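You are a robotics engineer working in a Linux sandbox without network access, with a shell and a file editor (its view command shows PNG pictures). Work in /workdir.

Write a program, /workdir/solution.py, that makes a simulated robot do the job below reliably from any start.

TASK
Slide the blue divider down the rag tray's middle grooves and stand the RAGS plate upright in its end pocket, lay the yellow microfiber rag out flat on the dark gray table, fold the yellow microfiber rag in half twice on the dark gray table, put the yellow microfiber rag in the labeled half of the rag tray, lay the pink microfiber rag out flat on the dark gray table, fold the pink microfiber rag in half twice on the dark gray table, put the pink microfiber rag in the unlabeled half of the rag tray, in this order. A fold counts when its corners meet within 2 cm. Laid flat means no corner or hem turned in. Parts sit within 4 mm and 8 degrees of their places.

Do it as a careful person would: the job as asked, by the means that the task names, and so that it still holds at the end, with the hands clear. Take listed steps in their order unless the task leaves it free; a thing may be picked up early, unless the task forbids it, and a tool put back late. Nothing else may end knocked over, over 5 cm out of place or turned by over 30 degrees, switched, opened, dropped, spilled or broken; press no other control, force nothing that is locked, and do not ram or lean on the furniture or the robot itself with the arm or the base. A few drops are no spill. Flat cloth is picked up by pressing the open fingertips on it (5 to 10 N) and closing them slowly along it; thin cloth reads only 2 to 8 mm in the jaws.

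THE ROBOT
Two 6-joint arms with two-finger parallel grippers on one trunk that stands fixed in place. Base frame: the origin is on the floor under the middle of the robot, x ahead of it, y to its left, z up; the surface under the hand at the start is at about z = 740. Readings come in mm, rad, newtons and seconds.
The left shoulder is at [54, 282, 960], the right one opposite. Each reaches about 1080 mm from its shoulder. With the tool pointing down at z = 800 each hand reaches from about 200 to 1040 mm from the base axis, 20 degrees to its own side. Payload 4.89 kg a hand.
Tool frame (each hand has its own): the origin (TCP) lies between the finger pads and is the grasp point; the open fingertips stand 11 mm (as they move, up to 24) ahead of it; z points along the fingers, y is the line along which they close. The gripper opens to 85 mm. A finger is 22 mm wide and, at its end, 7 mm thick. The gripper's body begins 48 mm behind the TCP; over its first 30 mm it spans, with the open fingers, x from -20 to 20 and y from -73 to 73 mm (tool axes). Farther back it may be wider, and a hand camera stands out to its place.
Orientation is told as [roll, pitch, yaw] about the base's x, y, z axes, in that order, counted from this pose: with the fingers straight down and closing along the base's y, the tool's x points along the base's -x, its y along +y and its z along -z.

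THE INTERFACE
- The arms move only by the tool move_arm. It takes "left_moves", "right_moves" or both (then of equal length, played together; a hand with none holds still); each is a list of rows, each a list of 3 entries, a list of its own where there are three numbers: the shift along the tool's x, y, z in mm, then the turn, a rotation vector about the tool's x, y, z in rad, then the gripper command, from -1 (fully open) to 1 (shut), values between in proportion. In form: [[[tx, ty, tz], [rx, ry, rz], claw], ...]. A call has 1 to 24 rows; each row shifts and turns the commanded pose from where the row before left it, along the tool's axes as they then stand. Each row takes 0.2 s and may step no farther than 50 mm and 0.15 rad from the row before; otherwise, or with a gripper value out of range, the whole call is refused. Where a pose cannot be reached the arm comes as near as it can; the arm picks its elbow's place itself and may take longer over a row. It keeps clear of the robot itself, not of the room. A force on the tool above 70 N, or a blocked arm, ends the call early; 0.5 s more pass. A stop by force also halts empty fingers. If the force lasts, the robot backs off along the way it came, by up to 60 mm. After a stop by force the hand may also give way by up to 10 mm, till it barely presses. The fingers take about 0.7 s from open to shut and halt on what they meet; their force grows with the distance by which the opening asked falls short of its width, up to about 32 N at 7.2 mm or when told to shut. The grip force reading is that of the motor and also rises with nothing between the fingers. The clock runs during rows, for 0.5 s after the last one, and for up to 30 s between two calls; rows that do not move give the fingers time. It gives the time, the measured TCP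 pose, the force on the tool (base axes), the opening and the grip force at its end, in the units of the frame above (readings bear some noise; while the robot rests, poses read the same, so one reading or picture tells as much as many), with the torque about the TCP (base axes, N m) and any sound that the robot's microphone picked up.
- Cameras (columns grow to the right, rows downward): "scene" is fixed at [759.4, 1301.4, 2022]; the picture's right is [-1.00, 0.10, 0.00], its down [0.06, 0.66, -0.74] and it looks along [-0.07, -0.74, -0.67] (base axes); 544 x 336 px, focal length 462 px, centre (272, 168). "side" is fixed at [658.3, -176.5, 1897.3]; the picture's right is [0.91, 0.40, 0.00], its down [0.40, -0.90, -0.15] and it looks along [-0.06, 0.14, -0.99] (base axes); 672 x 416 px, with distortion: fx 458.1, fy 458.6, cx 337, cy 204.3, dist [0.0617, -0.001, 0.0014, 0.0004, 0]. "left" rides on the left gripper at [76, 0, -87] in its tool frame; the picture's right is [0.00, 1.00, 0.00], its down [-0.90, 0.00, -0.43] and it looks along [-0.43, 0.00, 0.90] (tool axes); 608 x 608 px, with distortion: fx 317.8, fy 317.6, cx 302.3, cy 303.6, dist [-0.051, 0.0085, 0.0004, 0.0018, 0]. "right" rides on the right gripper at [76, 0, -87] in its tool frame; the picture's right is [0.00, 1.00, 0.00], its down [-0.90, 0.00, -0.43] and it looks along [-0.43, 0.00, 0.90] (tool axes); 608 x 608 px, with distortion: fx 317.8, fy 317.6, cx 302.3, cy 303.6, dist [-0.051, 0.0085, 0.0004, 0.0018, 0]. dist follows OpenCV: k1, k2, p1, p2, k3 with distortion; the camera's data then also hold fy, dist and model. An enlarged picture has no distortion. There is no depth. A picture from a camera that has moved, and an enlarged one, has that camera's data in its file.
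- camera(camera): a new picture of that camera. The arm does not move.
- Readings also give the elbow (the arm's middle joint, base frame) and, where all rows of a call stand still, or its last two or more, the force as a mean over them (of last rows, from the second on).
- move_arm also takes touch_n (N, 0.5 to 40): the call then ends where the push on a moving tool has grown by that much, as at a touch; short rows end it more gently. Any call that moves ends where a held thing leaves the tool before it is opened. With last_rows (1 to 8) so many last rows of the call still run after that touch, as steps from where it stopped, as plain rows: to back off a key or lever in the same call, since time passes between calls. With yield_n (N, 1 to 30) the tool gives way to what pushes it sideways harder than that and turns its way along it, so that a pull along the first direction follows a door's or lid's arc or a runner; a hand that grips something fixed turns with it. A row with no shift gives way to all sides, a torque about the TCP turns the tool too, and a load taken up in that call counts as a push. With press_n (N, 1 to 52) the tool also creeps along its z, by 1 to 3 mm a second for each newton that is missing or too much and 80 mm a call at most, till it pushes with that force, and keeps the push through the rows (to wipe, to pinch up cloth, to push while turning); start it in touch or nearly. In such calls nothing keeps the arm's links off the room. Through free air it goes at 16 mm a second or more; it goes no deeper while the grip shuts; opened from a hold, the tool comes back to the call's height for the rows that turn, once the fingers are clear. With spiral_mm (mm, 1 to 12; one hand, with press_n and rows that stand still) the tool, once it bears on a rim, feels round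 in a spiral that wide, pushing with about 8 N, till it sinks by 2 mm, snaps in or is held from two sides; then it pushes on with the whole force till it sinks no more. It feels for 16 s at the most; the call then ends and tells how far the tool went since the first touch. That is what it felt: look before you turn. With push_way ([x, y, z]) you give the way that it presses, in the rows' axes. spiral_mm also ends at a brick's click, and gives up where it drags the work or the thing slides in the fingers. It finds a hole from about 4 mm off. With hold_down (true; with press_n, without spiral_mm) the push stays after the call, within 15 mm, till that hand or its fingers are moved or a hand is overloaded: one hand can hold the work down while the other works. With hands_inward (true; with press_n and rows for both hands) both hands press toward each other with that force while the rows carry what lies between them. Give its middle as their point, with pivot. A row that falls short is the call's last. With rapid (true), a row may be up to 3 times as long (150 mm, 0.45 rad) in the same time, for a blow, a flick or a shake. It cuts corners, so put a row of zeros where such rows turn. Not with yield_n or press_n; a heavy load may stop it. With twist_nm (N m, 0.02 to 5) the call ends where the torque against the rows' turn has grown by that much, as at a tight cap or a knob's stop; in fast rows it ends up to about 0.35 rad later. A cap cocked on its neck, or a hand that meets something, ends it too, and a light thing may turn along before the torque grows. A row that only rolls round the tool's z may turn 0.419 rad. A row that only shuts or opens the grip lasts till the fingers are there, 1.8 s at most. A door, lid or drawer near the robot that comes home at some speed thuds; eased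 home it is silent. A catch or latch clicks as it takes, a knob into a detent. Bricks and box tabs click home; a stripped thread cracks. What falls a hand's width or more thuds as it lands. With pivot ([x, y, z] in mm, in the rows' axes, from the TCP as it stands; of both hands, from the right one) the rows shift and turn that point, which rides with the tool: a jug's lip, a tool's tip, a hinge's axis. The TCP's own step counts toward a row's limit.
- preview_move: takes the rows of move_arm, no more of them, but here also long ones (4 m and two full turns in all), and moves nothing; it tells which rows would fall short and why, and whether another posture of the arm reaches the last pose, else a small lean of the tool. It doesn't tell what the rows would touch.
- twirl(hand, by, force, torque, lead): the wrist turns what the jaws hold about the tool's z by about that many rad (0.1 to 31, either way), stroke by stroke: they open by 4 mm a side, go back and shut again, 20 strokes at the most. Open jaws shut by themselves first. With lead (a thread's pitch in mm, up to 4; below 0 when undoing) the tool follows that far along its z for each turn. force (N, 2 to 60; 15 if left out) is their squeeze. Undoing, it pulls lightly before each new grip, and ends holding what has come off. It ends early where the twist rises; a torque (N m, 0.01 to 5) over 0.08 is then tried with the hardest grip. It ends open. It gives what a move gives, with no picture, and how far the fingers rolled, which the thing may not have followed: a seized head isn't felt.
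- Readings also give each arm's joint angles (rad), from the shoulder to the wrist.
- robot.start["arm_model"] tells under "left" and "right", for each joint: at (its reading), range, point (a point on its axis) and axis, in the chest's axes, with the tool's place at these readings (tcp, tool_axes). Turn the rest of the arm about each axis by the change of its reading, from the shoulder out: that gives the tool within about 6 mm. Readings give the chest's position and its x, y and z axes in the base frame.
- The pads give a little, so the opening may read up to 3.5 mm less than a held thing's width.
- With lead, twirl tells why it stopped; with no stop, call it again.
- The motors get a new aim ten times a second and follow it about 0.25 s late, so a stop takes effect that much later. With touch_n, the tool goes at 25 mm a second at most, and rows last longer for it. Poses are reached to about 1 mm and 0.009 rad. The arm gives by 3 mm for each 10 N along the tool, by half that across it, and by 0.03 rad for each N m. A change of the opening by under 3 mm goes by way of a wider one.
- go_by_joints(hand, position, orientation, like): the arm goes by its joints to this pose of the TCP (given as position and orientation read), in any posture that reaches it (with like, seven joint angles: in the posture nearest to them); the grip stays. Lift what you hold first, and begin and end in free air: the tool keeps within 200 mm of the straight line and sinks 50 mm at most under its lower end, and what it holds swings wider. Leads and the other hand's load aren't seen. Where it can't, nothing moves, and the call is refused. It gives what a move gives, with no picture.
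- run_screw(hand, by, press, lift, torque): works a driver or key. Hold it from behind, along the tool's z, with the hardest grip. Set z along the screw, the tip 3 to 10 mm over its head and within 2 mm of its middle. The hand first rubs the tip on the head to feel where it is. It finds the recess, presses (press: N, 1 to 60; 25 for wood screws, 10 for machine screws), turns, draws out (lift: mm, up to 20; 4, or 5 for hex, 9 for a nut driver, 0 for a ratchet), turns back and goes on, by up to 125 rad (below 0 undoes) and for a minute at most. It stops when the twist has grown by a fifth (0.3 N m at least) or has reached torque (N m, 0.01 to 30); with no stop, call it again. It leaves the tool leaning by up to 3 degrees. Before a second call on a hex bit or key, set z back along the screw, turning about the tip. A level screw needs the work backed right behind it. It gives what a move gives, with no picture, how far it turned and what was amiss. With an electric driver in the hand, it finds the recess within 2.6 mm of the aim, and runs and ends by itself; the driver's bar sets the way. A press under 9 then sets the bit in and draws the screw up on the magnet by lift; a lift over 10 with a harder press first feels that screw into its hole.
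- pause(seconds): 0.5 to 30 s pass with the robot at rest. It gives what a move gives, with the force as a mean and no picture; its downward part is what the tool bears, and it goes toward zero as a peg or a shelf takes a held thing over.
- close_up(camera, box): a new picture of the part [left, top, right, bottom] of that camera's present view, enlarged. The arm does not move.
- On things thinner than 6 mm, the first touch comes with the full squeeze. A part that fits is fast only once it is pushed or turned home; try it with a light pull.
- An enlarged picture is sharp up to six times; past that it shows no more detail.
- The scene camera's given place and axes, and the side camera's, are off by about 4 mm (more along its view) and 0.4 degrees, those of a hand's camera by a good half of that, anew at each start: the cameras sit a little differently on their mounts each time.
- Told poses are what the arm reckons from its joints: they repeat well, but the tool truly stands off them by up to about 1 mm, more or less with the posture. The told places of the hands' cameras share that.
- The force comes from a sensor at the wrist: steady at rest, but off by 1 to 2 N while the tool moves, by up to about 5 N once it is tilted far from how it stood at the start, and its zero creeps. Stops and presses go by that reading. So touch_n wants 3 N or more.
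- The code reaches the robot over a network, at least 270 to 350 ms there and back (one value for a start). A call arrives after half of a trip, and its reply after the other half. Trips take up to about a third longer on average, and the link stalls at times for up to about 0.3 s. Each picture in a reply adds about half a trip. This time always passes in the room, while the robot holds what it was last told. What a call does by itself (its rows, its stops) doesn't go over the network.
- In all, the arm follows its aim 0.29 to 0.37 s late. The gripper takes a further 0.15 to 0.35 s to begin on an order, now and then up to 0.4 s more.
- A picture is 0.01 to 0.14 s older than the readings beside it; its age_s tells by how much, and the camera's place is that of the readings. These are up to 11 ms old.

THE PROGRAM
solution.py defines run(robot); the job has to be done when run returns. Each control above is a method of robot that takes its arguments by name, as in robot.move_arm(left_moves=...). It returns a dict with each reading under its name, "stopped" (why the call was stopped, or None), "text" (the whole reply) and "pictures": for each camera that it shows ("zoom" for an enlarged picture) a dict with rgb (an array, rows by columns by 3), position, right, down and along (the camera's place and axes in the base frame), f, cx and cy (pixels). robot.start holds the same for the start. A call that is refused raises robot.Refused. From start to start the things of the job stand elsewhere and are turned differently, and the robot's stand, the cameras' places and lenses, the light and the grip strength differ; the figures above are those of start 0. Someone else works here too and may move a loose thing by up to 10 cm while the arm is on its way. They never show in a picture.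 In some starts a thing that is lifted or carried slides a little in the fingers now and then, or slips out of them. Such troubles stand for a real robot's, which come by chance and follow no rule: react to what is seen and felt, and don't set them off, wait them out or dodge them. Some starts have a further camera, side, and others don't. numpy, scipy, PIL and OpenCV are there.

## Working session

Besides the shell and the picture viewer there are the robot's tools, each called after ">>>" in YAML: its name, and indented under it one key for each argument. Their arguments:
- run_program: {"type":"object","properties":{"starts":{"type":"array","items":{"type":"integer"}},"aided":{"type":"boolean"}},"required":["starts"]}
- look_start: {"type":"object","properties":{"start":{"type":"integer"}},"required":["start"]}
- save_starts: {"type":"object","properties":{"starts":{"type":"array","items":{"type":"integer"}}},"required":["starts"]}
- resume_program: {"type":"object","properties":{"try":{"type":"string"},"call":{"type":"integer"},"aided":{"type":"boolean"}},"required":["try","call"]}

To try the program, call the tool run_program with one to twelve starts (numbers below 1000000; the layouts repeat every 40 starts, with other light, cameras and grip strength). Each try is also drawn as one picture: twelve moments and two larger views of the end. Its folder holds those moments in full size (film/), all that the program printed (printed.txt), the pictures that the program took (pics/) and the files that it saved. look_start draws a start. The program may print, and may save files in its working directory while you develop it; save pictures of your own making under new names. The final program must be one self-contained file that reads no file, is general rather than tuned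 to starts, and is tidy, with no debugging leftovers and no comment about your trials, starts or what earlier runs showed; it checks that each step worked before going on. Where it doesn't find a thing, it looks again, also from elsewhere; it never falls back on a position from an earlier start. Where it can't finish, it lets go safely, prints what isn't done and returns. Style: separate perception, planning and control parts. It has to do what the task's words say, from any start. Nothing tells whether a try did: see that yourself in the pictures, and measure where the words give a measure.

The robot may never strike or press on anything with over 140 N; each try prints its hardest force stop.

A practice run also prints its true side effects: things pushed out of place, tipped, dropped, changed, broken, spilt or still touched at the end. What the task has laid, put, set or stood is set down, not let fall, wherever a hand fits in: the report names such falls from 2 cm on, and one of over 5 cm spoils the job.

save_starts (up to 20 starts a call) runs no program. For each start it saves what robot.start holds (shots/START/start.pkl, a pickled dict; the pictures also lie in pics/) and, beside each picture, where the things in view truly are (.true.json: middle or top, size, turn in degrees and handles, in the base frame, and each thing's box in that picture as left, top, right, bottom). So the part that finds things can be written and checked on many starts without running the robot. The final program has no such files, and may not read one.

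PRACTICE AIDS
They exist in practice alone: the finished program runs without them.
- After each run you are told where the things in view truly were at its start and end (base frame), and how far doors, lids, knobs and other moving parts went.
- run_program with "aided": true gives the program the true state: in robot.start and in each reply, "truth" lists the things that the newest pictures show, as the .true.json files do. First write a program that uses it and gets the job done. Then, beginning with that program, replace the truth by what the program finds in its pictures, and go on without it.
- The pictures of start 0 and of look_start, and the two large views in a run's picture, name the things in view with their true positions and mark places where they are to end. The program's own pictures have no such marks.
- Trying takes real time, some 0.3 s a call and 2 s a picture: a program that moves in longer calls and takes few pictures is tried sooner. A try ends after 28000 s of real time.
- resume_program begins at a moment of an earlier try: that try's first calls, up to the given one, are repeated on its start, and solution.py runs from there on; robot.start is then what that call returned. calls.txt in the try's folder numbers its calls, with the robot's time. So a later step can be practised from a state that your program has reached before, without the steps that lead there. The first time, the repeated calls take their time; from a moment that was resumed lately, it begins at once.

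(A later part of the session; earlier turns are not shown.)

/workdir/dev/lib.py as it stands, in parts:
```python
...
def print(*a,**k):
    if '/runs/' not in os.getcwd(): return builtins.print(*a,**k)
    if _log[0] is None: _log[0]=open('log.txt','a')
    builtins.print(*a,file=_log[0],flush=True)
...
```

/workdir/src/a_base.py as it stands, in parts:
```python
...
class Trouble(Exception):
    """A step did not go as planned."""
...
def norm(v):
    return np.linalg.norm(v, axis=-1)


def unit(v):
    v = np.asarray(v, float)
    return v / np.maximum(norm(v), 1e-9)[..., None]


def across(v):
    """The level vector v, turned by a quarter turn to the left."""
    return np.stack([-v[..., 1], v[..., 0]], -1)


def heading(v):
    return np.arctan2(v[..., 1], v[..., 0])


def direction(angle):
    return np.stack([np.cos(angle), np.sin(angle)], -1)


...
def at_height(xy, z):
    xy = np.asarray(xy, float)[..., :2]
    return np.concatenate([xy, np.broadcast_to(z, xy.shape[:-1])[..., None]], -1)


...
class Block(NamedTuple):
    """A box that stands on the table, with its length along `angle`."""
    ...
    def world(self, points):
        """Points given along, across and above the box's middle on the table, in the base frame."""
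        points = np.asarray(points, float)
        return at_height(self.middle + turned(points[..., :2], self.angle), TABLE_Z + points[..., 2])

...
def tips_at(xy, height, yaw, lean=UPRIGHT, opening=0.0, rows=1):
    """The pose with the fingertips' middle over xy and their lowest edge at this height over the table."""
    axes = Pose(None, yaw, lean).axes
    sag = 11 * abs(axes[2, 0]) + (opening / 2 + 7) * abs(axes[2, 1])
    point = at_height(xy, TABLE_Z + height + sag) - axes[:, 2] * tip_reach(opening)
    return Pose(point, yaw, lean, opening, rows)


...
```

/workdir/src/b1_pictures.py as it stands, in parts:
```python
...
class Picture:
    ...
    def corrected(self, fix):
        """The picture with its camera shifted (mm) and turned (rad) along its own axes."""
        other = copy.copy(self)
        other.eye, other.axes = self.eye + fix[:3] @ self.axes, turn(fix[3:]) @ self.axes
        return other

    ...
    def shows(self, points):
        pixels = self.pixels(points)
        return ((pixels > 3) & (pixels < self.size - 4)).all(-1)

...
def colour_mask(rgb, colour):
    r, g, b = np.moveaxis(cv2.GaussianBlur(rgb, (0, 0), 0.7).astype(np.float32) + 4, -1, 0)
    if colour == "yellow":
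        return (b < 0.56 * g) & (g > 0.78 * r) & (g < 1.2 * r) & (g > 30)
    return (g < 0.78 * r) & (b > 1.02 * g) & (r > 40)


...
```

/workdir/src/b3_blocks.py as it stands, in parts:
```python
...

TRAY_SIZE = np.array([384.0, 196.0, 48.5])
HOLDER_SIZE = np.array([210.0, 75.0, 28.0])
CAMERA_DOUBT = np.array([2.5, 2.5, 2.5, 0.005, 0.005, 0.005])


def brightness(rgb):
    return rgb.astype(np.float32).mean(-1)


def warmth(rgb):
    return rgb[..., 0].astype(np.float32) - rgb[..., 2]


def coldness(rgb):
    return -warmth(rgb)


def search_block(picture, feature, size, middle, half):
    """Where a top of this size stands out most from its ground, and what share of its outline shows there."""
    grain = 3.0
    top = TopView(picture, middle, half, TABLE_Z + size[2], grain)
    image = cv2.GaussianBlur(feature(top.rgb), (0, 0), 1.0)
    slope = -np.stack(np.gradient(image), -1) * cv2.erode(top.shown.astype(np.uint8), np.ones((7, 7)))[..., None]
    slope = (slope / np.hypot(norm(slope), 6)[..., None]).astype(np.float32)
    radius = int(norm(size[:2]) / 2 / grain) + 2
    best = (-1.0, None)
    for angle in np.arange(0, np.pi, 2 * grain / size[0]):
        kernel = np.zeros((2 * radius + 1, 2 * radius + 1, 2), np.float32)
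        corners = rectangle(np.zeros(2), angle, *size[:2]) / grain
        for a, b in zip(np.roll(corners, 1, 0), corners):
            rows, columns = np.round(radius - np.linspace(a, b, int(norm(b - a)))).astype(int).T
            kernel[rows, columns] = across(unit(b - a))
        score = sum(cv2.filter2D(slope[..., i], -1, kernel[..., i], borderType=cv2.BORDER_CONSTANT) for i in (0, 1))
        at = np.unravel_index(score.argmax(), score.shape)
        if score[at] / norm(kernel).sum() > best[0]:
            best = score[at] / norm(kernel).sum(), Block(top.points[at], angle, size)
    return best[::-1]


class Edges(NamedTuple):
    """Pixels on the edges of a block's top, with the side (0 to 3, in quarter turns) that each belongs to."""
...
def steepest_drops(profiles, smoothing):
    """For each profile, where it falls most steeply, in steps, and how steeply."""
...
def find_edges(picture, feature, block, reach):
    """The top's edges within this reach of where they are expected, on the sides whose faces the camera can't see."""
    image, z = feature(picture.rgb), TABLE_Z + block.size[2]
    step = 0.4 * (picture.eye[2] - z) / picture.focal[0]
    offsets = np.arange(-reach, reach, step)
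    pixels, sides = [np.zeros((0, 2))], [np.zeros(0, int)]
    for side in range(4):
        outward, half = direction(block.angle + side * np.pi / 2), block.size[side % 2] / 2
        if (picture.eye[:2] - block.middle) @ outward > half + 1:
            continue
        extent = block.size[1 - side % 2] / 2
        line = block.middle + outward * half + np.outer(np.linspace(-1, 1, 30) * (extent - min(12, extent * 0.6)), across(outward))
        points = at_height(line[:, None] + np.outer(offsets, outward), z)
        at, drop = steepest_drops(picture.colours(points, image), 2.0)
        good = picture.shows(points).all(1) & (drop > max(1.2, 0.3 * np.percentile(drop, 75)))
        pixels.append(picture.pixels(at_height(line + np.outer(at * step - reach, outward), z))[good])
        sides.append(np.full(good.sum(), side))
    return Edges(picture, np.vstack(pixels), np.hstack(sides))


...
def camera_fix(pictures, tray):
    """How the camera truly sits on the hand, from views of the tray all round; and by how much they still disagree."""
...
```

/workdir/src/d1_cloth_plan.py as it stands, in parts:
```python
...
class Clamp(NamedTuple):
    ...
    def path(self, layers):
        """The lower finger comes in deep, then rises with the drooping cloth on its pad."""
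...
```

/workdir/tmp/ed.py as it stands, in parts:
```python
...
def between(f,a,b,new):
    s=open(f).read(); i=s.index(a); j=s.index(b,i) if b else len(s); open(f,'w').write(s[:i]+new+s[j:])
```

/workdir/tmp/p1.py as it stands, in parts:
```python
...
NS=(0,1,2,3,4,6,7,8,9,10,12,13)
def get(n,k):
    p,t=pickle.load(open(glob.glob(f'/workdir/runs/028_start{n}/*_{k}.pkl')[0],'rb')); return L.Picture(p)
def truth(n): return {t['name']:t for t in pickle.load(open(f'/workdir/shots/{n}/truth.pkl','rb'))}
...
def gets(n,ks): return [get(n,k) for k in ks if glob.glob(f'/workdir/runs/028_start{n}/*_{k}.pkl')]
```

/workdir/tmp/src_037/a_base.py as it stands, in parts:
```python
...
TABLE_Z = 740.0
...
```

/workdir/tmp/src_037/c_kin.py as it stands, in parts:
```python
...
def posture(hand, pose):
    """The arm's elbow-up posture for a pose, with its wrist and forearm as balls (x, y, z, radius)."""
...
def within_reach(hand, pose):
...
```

View /workdir/v/a.png

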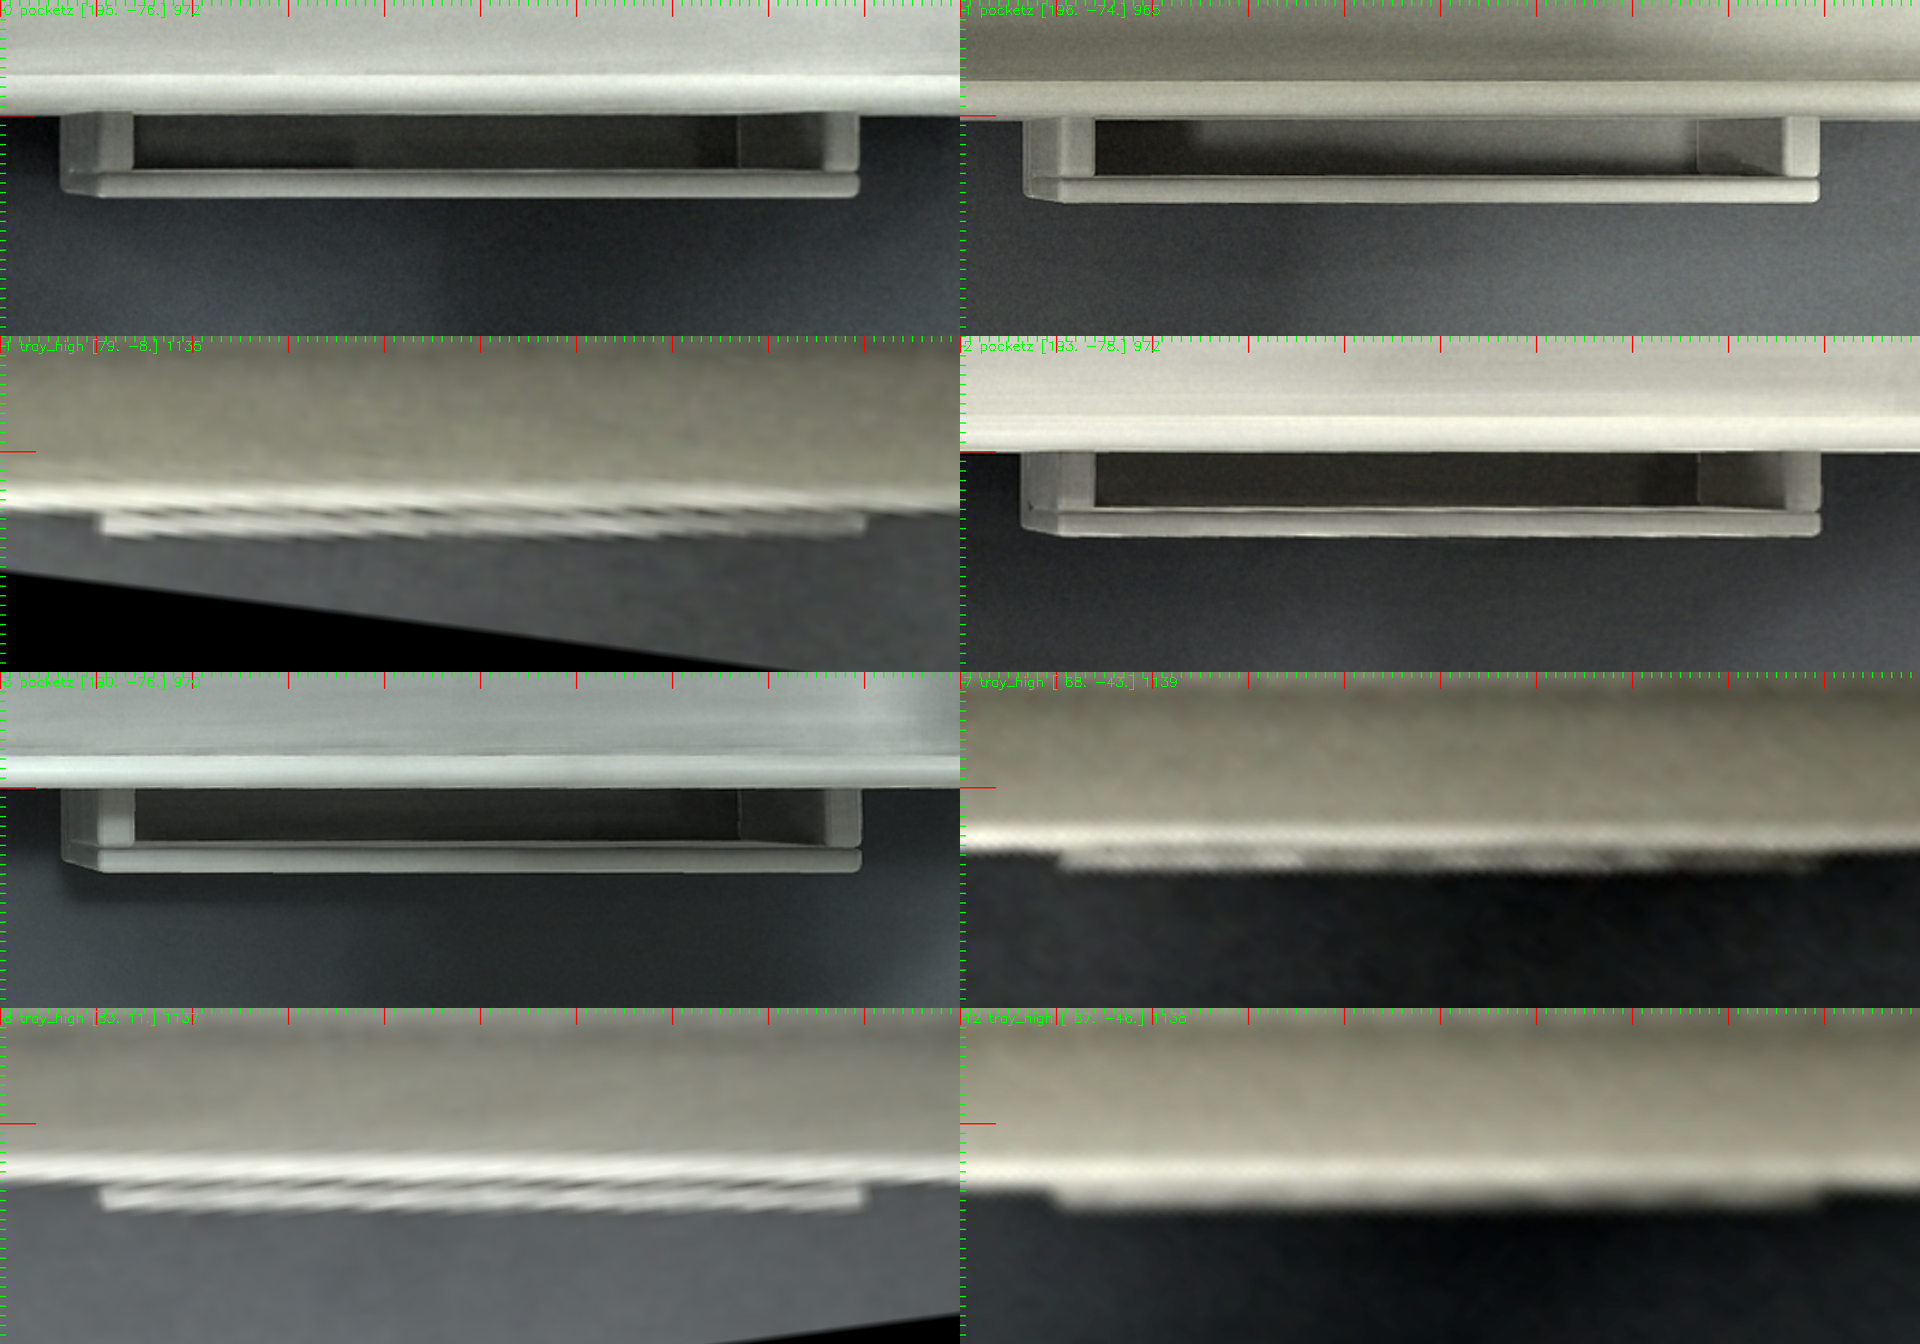

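```bash
cd /workdir/tmp && cat > p3.py <<'E'
from p1 import *
def need(hand,xy,z,ang):
    out=[]
    for yaw in (ang,ang+np.pi):   # camera sits toward -direction(yaw)
        ok=[l for l in np.arange(-.6,.61,.1) if L.within_reach(hand,L.tips_at(xy,z+60,yaw,L.direction(yaw)*l)) and L.within_reach(hand,L.tips_at(xy,z,yaw,L.direction(yaw)*l))]
        out.append(f'{min(ok,key=abs):+.1f}' if ok else '  - ')
    return '/'.join(out)+f' s{L.posture(hand,L.tips_at(xy,z,ang)).spare_reach:4.0f}'
for n in range(20):
    T=truth(n); d,p=T['tray divider'],T['label plate']; a=np.radians(d['yaw'])
    lab,un=(np.array(T[k+' half of the rag tray']['top'][:2]) for k in('labeled','unlabeled')); m=(lab+un)/2; u=L.unit(lab-un); back=T['dark gray table']['top'][0]+300
    print(n,'div',need('right',d['centre'][:2],40,a),'L',need('left',d['centre'][:2],40,a),'plate',need('right',p['centre'][:2],50,a),'| groove',need('right',m,35,L.heading(u)+np.pi/2),'pocket',(m+u*195).round(),need('right',m+u*195,53,L.heading(u)+np.pi/2),'wall',round(back-(m+u*195)[0]),back-d['centre'][0])
E
python3 p3.py
```

```text
0 div -0.0/-0.0 s  35 L -0.0/-0.0 s  42 plate -0.0/-0.0 s  69 | groove -0.0/-0.0 s 347 pocket [ 585. -461.] -0.0/-0.0 s 395 wall 415 162.0
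1 div -0.0/-0.0 s  55 L -0.5/+0.5 s -62 plate -0.0/-0.0 s  98 | groove -0.0/-0.0 s 227 pocket [ 564. -435.] -0.0/-0.0 s 418 wall 436 123.0
2 div +0.1/-0.1 s  20 L -0.2/+0.2 s   1 plate -0.0/-0.0 s  61 | groove -0.0/-0.0 s 267 pocket [ 612. -545.] -0.0/  -  s 357 wall 388 131.0
3 div +0.5/-0.5 s -21 L -0.4/+0.4 s -27 plate +0.1/-0.1 s  19 | groove -0.0/-0.0 s 223 pocket [ 954. -436.] -0.0/-0.0 s  26 wall 146 192.0
4 div -0.0/-0.0 s  45 L -0.1/+0.1 s   9 plate -0.0/-0.0 s  87 | groove -0.0/-0.0 s 237 pocket [ 927. -275.] -0.0/-0.0 s  42 wall 123 200.0
5 div -0.0/-0.0 s 136 L   - /  -  s -72 plate -0.0/-0.0 s 177 | groove -0.0/  -  s 408 pocket [ 545. -622.] -0.0/-0.0 s 397 wall 455 179.0
6 div -0.0/-0.0 s  69 L   - /  -  s -21 plate -0.0/-0.0 s  92 | groove -0.0/  -  s 191 pocket [ 734. -623.] -0.0/-0.0 s 217 wall 416 300.0
7 div -0.0/-0.0 s 108 L -0.0/-0.0 s 100 plate -0.0/-0.0 s 142 | groove -0.0/-0.0 s 304 pocket [ 512. -432.] -0.0/-0.0 s 471 wall 438 187.0
8 div -0.0/-0.0 s  62 L -0.0/-0.0 s  30 plate -0.0/-0.0 s  91 | groove -0.0/-0.0 s 210 pocket [ 581. -376.] -0.0/-0.0 s 400 wall 519 271.0
9 div -0.0/-0.0 s 182 L -0.0/-0.0 s  56 plate -0.0/-0.0 s 224 | groove -0.0/  -  s 314 pocket [ 638. -656.] -0.0/-0.0 s 298 wall 312 212.0
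10 div +0.1/-0.1 s   9 L   - /  -  s-199 plate -0.0/-0.0 s  44 | groove -0.0/-0.0 s 260 pocket [ 740. -566.] -0.0/-0.0 s 226 wall 410 193.0
11 div -0.0/-0.0 s 144 L -0.0/-0.0 s 104 plate -0.0/-0.0 s 181 | groove -0.0/-0.0 s 373 pocket [ 797. -481.] -0.0/-0.0 s 182 wall 153 211.0
12 div +0.2/-0.2 s   5 L -0.0/-0.0 s  40 plate -0.0/-0.0 s  45 | groove -0.0/-0.0 s 280 pocket [ 534. -402.] -0.0/-0.0 s 448 wall 466 145.0
13 div -0.0/-0.0 s  48 L -0.6/+0.6 s -73 plate -0.0/-0.0 s  91 | groove -0.0/-0.0 s 233 pocket [ 914. -585.] -0.0/-0.0 s  51 wall 186 214.0
14 div -0.0/-0.0 s 145 L -0.0/-0.0 s  29 plate -0.0/-0.0 s 187 | groove -0.0/-0.0 s 262 pocket [ 613. -653.] -0.0/  -  s 322 wall 387 224.0
15 div +0.6/-0.6 s   4 L -0.2/+0.2 s -11 plate -0.0/-0.0 s  47 | groove   - /-0.0 s 296 pocket [ 686. -149.] -0.0/-0.0 s 240 wall 364 165.0
16 div -0.0/-0.0 s  41 L   - /  -  s-131 plate -0.0/-0.0 s  80 | groove -0.0/-0.0 s 309 pocket [ 699. -489.] -0.0/-0.0 s 279 wall 351 137.0
17 div -0.0/-0.0 s  65 L   - /  -  s -55 plate -0.0/-0.0 s  93 | groove -0.0/-0.0 s 146 pocket [1013. -597.]   - /  -  s -49 wall 87 233.0
18 div +0.2/-0.2 s   7 L -0.0/-0.0 s  77 plate -0.0/-0.0 s  45 | groove -0.0/-0.0 s 302 pocket [ 608. -154.]   - /-0.0 s 313 wall 442 219.0
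19 div -0.0/-0.0 s  74 L -0.0/-0.0 s  76 plate -0.0/-0.0 s 115 | groove -0.0/-0.0 s 299 pocket [ 509. -427.] -0.0/-0.0 s 474 wall 491 204.0
```

```bash
cd /workdir && cat > tmp/e3.py <<'E'
import sys; sys.path.insert(0,'/workdir/tmp'); from ed import *
f='src/b3_blocks.py'
between(f,"TRAY_SIZE =","def search_block",'''TRAY_SIZE = np.array([384.0, 196.0, 48.5])
HOLDER_SIZE = np.array([210.0, 75.0, 28.0])
CAMERA_DOUBT = np.array([2.5, 2.5, 2.5, 0.005, 0.005, 0.005])


class Table(NamedTuple):
    front: float
    back: float
    left: float
    right: float

    @property
    def middle(self):
        return np.array([self.front + self.back, self.left + self.right]) / 2

    @property
    def half(self):
        return np.array([self.back - self.front, self.left - self.right]) / 2

    @property
    def wall(self):
        return Block(np.array([self.back + 100, self.middle[1]]), 0.0, np.array([200.0, 4000.0, 2000.0]))


def brightness(rgb):
    return rgb.astype(np.float32).mean(-1)


def darkness(rgb):
    return -brightness(rgb)


def coldness(rgb):
    return rgb[..., 2].astype(np.float32) - rgb[..., 0]


def woodiness(rgb):
    rags = cv2.dilate((colour_mask(rgb, "yellow") | colour_mask(rgb, "pink")).astype(np.uint8), np.ones((5, 5)))
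    return np.clip(-coldness(rgb), 0, None) * (1 - rags)


def table_edge(picture, outward, span, along):
    """How far along `outward`, within the span, the colour changes most all along this stretch of the table's plane."""
    places = np.arange(*span, 0.5)
    points = at_height(np.outer(places, outward)[:, None] + np.outer(np.linspace(*along, 60), abs(across(outward))), TABLE_Z)
    colours = picture.colours(points, picture.rgb.astype(np.float32))
    change = ndimage.gaussian_filter1d(colours, 3, axis=0, order=1) / (ndimage.gaussian_filter1d(colours, 3, axis=0) + 10)
    shown = ndimage.minimum_filter1d(picture.shows(points), 25, axis=0)
    at, steepness = steepest_drops(norm(np.median(change * shown[..., None], axis=1))[None].cumsum(1) * -1, 0.5)
    if steepness[0] < 0.02:
        raise Trouble("the table's edge is not in view")
    return span[0] + 0.5 * at[0]


''')
sub(f,'''        good = picture.shows(points).all(1) & (drop > max(1.2, 0.3 * np.percentile(drop, 75)))
''','''        good = picture.shows(points).all(1) & (drop > max(1.2, 0.3 * np.percentile(drop, 75)))
        if block.size is TRAY_SIZE and side % 2 == 0:
            good &= abs(np.linspace(-1, 1, 30)) > 0.52
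''')
open(f,'a').write('''

def pocket_contrast(picture, tray):
    """How much the pocket's frame stands out from the table at the end of the tray that its angle points to."""
    def level(spans):
        points = [[[u, v, 30] for span in spans for v in np.linspace(*span, 10)] for u in np.arange(199, 201.6, 0.5)]
        return np.median(brightness(picture.colours(tray.world(points))), axis=1) + 5

    return np.log(level([(-34, 34)]) / level([(-62, -48), (48, 62)])).max()
''')
E
python3 tmp/e3.py; cd tmp; cat > p2.py <<'E'
from p1 import *
for n in NS:
    T=truth(n); tab=np.array(T['dark gray table']['top']); R=get(n,'wide_right'); Lf=get(n,'wide_left')
    tray0,s=L.search_block(R,L.brightness,L.TRAY_SIZE,T['rag tray']['centre'],[250,250])
    fix,tray,mis=L.camera_fix(gets(n,('tray0','tray1','pocket','tray_high')),tray0); R=R.corrected(fix)
    out=[L.table_edge(R,L.AHEAD,(280,680),a)-(tab[0]-300) for a in((-550,-50),(-550,-300),(-300,-50))]+[L.table_edge(Lf,L.AHEAD,(280,680),(0,420))-(tab[0]-300)]
    f=tab[0]-300
    out+=[L.table_edge(R,L.AHEAD,(f+450,f+800),(-430,-170))-f,L.table_edge(Lf,L.LEFT,(330,850),(f+20,f+260))-tab[1],L.table_edge(R,L.LEFT,(-950,-480),(f+20,f+260))-tab[1]]
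    lab=np.array(T['labeled half of the rag tray']['top'][:2])
    if (lab-tray.middle)@L.direction(tray.angle)<0: tray=tray._replace(angle=tray.angle+np.pi)
    pc=[L.pocket_contrast(p.corrected(fix),tray) for p in gets(n,['pocket'])]
    hc=(np.array(T['tray divider']['centre'])+T['label plate']['centre'])[:2]/2; d=lambda a,b:round((np.degrees(a)-b+90)%180-90,1)
    hs=[L.search_block(p,L.woodiness,L.HOLDER_SIZE,[f+330,-80],[240,360]) for p in (R,Lf,*gets(n,('holder0','holder1')))]
    print(n,np.array(out).round(1),np.array(pc),*[f'{s:.2f} {(h.middle-hc).round()} {d(h.angle,T["tray divider"]["yaw"])}' for h,s in hs])
E
python3 p2.py
```

```text
0 [   1.7    1.3    1.8    1.   680.8  627.4 -624.7] [0.85] 0.31 [-8. -3.] 4.1 0.47 [-17.   6.] 0.9 0.54 [-2.  0.] 0.9 0.76 [ 1. -3.] 0.9
1 [   0.5    0.7    0.4   -3.2  723.   617.9 -622.8] [0.66] 0.63 [-18.  -4.] -1.0 0.55 [-16.  -1.] -1.0 0.56 [-4. -1.] 0.7 0.86 [2. 2.] -1.0
2 [   0.9    0.7    0.9    2.9  661.9  621.3 -624.5] [0.95] 0.44 [-18.  -6.] -2.1 0.31 [-12.  10.] -7.0 0.55 [-3. -2.] -0.4 0.79 [0. 0.] -0.4
3 [   0.1    0.2    0.    -0.4  596.   608.6 -624.4] [0.47] 0.33 [-17.  -6.] -0.7 0.27 [-20.   6.] 0.9 0.55 [-5.  0.] -0.7 0.79 [1. 0.] -0.7
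4 [   0.4    0.5    0.3    1.1  638.9  616.9 -623.2] [1.05] 0.52 [-16. -12.] 1.1 0.45 [ 2. -6.] -0.6 0.56 [-4.  0.] 1.1 0.88 [2. 4.] 1.1
6 [  -2.5   -2.5   -2.5   -1.3  530.3  615.5 -622.4] [0.79] 0.31 [-20.   2.] 10.8 0.46 [-14.  14.] -0.7 0.54 [-2.  2.] -0.7 0.85 [ 0. -2.] -0.7
7 [   0.3    0.3    0.1    4.   750.6  623.2 -624.2] [0.81] 0.58 [-14.  -2.] 1.8 0.59 [-14.  10.] -1.5 0.55 [-4.  1.] 0.1 0.83 [-2.  1.] 0.1
8 [   0.7    0.5    0.8   -2.   624.6  614.  -624.6] [0.47] 0.37 [-2. -0.] 2.0 0.41 [-20.  12.] 0.4 0.56 [-2.  2.] 0.4 0.85 [ 1. -4.] 0.4
9 [   0.8    0.7    0.9    1.7  712.9  614.1 -624.5] [0.61] 0.63 [-16.  -6.] -0.2 0.61 [2. 3.] -0.2 0.53 [-0.  0.] -0.2 0.83 [-0.  0.] -0.2Traceback (most recent call last):
  File "/workdir/tmp/p2.py", line 8, in <module>
    out+=[L.table_edge(R,L.AHEAD,(f+450,f+800),(-430,-170))-f,L.table_edge(Lf,L.LEFT,(330,850),(f+20,f+260))-tab[1],L.table_edge(R,L.LEFT,(-950,-480),(f+20,f+260))-tab[1]]
          ~~~~~~~~~~~~^^^^^^^^^^^^^^^^^^^^^^^^^^^^^^^^^^^^^
  File "src", line 460, in table_edge
Trouble: the table's edge is not in view
```

```bash
cd /workdir; ls; wc -l src/* dev/*; cat build.py; cat src/a_base.py src/b1_pictures.py
```

```text
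build.py
dev
mont.py
pics
runs
shots
solution.py
src
start0
summ.py
tmp
v
    165 src/a_base.py
     88 src/b1_pictures.py
    152 src/b2_rags.py
    161 src/b3_blocks.py
    148 src/c_kin.py
    150 src/d1_cloth_plan.py
     71 src/d2_fold_plan.py
     87 src/e_arms.py
    237 src/f1_cloth_ctl.py
      0 dev/__pycache__
     51 dev/devlog.py
    136 dev/exp.py
     23 dev/fake.py
     20 dev/head.py
     14 dev/hv.py
      3 dev/lg.sh
    136 dev/lib.py
      9 dev/rows.py
      4 dev/t1.py
     13 dev/t_a.py
      9 dev/t_b.py
     36 dev/t_c.py
     37 dev/t_d.py
     33 dev/t_f.py
     58 dev/t_fold.py
     38 dev/t_k.py
     24 dev/t_p2.py
     25 dev/t_pr.py
     16 dev/tv.py
   1944 total
import sys,glob,re
final='final' in sys.argv; tail=[a for a in sys.argv[1:] if a.endswith('.py')]
files=sorted(glob.glob('/workdir/src/[a-f]*.py'))+(tail or sorted(glob.glob('/workdir/src/g*.py')))
s=''.join(open(f).read() for f in files)
if final: s=''.join(l for l in s.splitlines(True) if not l.rstrip().endswith('#dev'))
else: s=s.replace('\nTABLE_Z = ',"import sys; sys.path.insert(0,'/workdir/dev'); import devlog as dev\nTABLE_Z = ",1)
open('/workdir/solution.py','w').write(s); compile(s,'solution.py','exec'); print(len(s.splitlines()),'lines')
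"""Fits the rag tray's divider and plate, then flattens, folds and stows two rags.

Parts of this file: geometry, perception, planning, control, the job.
Lengths are in mm, angles in rad and forces in N, all in the robot's base frame.
"""
import copy
import itertools
import re
from typing import NamedTuple

import cv2
import numpy as np
from scipy import ndimage, optimize
from scipy.spatial.transform import Rotation

TABLE_Z = 740.0
HANDS = ("left", "right")
SIDE = {"left": 1, "right": -1}


class Trouble(Exception):
    """A step did not go as planned."""


# ---------------------------------------------------------------- geometry

UP = np.array([0.0, 0.0, 1.0])
AHEAD = np.array([1.0, 0.0])
LEFT = np.array([0.0, 1.0])
UPRIGHT = np.zeros(2)
TOOL_DOWN = np.diag([-1.0, 1.0, -1.0])


def norm(v):
    return np.linalg.norm(v, axis=-1)


def unit(v):
    v = np.asarray(v, float)
    return v / np.maximum(norm(v), 1e-9)[..., None]


def across(v):
    """The level vector v, turned by a quarter turn to the left."""
    return np.stack([-v[..., 1], v[..., 0]], -1)


def heading(v):
    return np.arctan2(v[..., 1], v[..., 0])


def direction(angle):
    return np.stack([np.cos(angle), np.sin(angle)], -1)


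def wrap(angle):
    return (angle + np.pi) % (2 * np.pi) - np.pi


def at_height(xy, z):
    xy = np.asarray(xy, float)[..., :2]
    return np.concatenate([xy, np.broadcast_to(z, xy.shape[:-1])[..., None]], -1)


def turn(rotation_vector):
    return cv2.Rodrigues(np.asarray(rotation_vector, float))[0]


def rectangle(middle, angle, length, width):
    along = direction(angle)
    signs = np.array([[1, 1], [-1, 1], [-1, -1], [1, -1]]) / 2
    return middle[:2] + signs @ np.array([along * length, across(along) * width])


def turned(v, angle):
    return v * np.cos(angle) + across(v) * np.sin(angle)


def hull(points):
    return cv2.convexHull(np.asarray(points, np.float32))[:, 0].astype(float)


def gap_between(first, second):
    """The widest straight gap between two convex polygons; below zero where they overlap."""
    normals = unit(across(np.vstack([np.roll(p, 1, 0) - p for p in (first, second)])))
    a, b = first @ normals.T, second @ normals.T
    return np.maximum(b.min(0) - a.max(0), a.min(0) - b.max(0)).max()


class Block(NamedTuple):
    """A box that stands on the table, with its length along `angle`."""
    middle: np.ndarray
    angle: float
    size: np.ndarray

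    @property
    def outline(self):
        return rectangle(self.middle, self.angle, *self.size[:2])

    def world(self, points):
        """Points given along, across and above the box's middle on the table, in the base frame."""
        points = np.asarray(points, float)
        return at_height(self.middle + turned(points[..., :2], self.angle), TABLE_Z + points[..., 2])

    def distance(self, points):
        local = at_height(abs(turned(points[..., :2] - self.middle, -self.angle)), points[..., 2] - TABLE_Z)
        return norm(np.maximum(local - self.size * [0.5, 0.5, 1], 0))


def tip_reach(opening):
    """How far the fingertips stand ahead of the TCP at this opening."""
    return np.sqrt(57.3 ** 2 - (opening / 2 - 5.5) ** 2) - 32.8


class Pose(NamedTuple):
    """A hand's pose: turned by yaw, then with its wrist leant toward `lean` by that vector's length."""
    point: np.ndarray
    yaw: float = 0.0
    lean: np.ndarray = UPRIGHT
    opening: float = 85.0
    rows: int = 1

    @property
    def axes(self):
        return turn(at_height(across(self.lean), 0)) @ turn(UP * self.yaw) @ TOOL_DOWN

    @property
    def tips(self):
        return self.point + self.axes[:, 2] * tip_reach(self.opening)

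    def but(self, **changes):
        return self._replace(**{"rows": 1, **changes})

    def raised(self, by):
        return self.but(point=self.point + UP * by)

    def above(self, z):
        return self.raised(max(0.0, z - self.point[2]))

    def toward(self, other, share):
        return Pose(*(a + (b - a) * share for a, b in zip(self[:4], other[:4])))


def yaw_and_lean(axes):
    lean = -unit(axes[:2, 2]) * np.arctan2(norm(axes[:2, 2]), -axes[2, 2])
    return heading((turn(at_height(across(lean), 0)).T @ axes @ TOOL_DOWN)[:, 0]), lean


def tipped(yaw, lean, more):
    """Yaw and lean of a hand that is leant once more."""
    new_yaw, new_lean = yaw_and_lean(turn(at_height(across(more), 0)) @ Pose(None, yaw, lean).axes)
    return yaw + wrap(new_yaw - yaw), new_lean


def tips_at(xy, height, yaw, lean=UPRIGHT, opening=0.0, rows=1):
    """The pose with the fingertips' middle over xy and their lowest edge at this height over the table."""
    axes = Pose(None, yaw, lean).axes
    sag = 11 * abs(axes[2, 0]) + (opening / 2 + 7) * abs(axes[2, 1])
    point = at_height(xy, TABLE_Z + height + sag) - axes[:, 2] * tip_reach(opening)
    return Pose(point, yaw, lean, opening, rows)


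def closing_along(way):
    """The yaw at which the fingers close along this way; half a turn more does so too."""
    return heading(way) - np.pi / 2


# ---------------------------------------------------------------- perception: pictures

class Picture:
    """A picture with its camera's model."""

    def __init__(self, data):
        self.rgb = np.ascontiguousarray(data["rgb"])
        self.eye = np.array(data["position"], float)
        self.axes = unit([data["right"], data["down"], data["along"]])
        self.focal = np.array([data["f"], data.get("fy", data["f"])], float)
        self.centre = np.array([data["cx"], data["cy"]], float)
        self.dist = np.array(data.get("dist", np.zeros(5)), float)
        self.size = np.array(self.rgb.shape[1::-1])

    def corrected(self, fix):
        """The picture with its camera shifted (mm) and turned (rad) along its own axes."""
        other = copy.copy(self)
        other.eye, other.axes = self.eye + fix[:3] @ self.axes, turn(fix[3:]) @ self.axes
        return other

    def _distorted(self, flat):
        k1, k2, p1, p2, k3 = self.dist
        x, y = flat[..., 0], flat[..., 1]
        r = np.minimum(x * x + y * y, 3)
        gain = 1 + r * (k1 + r * (k2 + r * k3))
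        return np.stack([x * gain + 2 * p1 * x * y + p2 * (r + 2 * x * x),
                         y * gain + p1 * (r + 2 * y * y) + 2 * p2 * x * y], -1)

    def pixels(self, points):
        seen = (np.asarray(points, float) - self.eye) @ self.axes.T
        return self.centre + self.focal * self._distorted(seen[..., :2] / np.maximum(seen[..., 2:], 1e-3))

    def rays(self, pixels):
        flat = wanted = (np.asarray(pixels, float) - self.centre) / self.focal
        for _ in range(6):
            flat = flat + wanted - self._distorted(flat)
        return at_height(flat, 1.0) @ self.axes

    def on_level(self, pixels, z):
        rays = self.rays(pixels)
        return self.eye[:2] + rays[..., :2] * ((z - self.eye[2]) / rays[..., 2:])

    def shows(self, points):
        pixels = self.pixels(points)
        return ((pixels > 3) & (pixels < self.size - 4)).all(-1)

    def colours(self, points, image=None):
        pixels = self.pixels(points).astype(np.float32)
        return cv2.remap(self.rgb if image is None else image, pixels[..., 0], pixels[..., 1], cv2.INTER_LINEAR)

    def box_round(self, points):
        pixels = self.pixels(points)
        half = min(np.ptp(pixels, axis=0).max(), self.size.min()) / 2
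        middle = np.clip((pixels.min(0) + pixels.max(0)) / 2, half, self.size - half)
        return [*(middle - half), *(middle + half)]


class TopView:
    """A picture redrawn as a map of one level, with +x up and +y to the left."""

    def __init__(self, picture, middle, half, z=TABLE_Z + 2, grain=1.0):
        self.middle, self.grain = np.array(middle[:2], float), grain
        self.half = np.ceil(np.broadcast_to(half, 2) / grain)
        rows, columns = np.mgrid[:2 * self.half[0], :2 * self.half[1]]
        self.points = self.world(np.stack([columns, rows], -1))
        self.rgb = picture.colours(at_height(self.points, z))
        self.shown = picture.shows(at_height(self.points, z))

    def world(self, pixels):
        return self.middle - (np.asarray(pixels, float)[..., ::-1] - self.half) * self.grain

    def pixel(self, points):
        return (self.half - (np.asarray(points, float)[..., :2] - self.middle) / self.grain)[..., ::-1]


def colour_mask(rgb, colour):
    r, g, b = np.moveaxis(cv2.GaussianBlur(rgb, (0, 0), 0.7).astype(np.float32) + 4, -1, 0)
    if colour == "yellow":
        return (b < 0.56 * g) & (g > 0.78 * r) & (g < 1.2 * r) & (g > 30)
    return (g < 0.78 * r) & (b > 1.02 * g) & (r > 40)


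def largest_outline(mask):
    closed = cv2.morphologyEx(mask.astype(np.uint8), cv2.MORPH_CLOSE, np.ones((3, 3)))
    contours, _ = cv2.findContours(closed, cv2.RETR_EXTERNAL, cv2.CHAIN_APPROX_NONE)
    return max(contours, key=cv2.contourArea)[:, 0] if contours else Nonewc: dev/__pycache__: Is a directory
```

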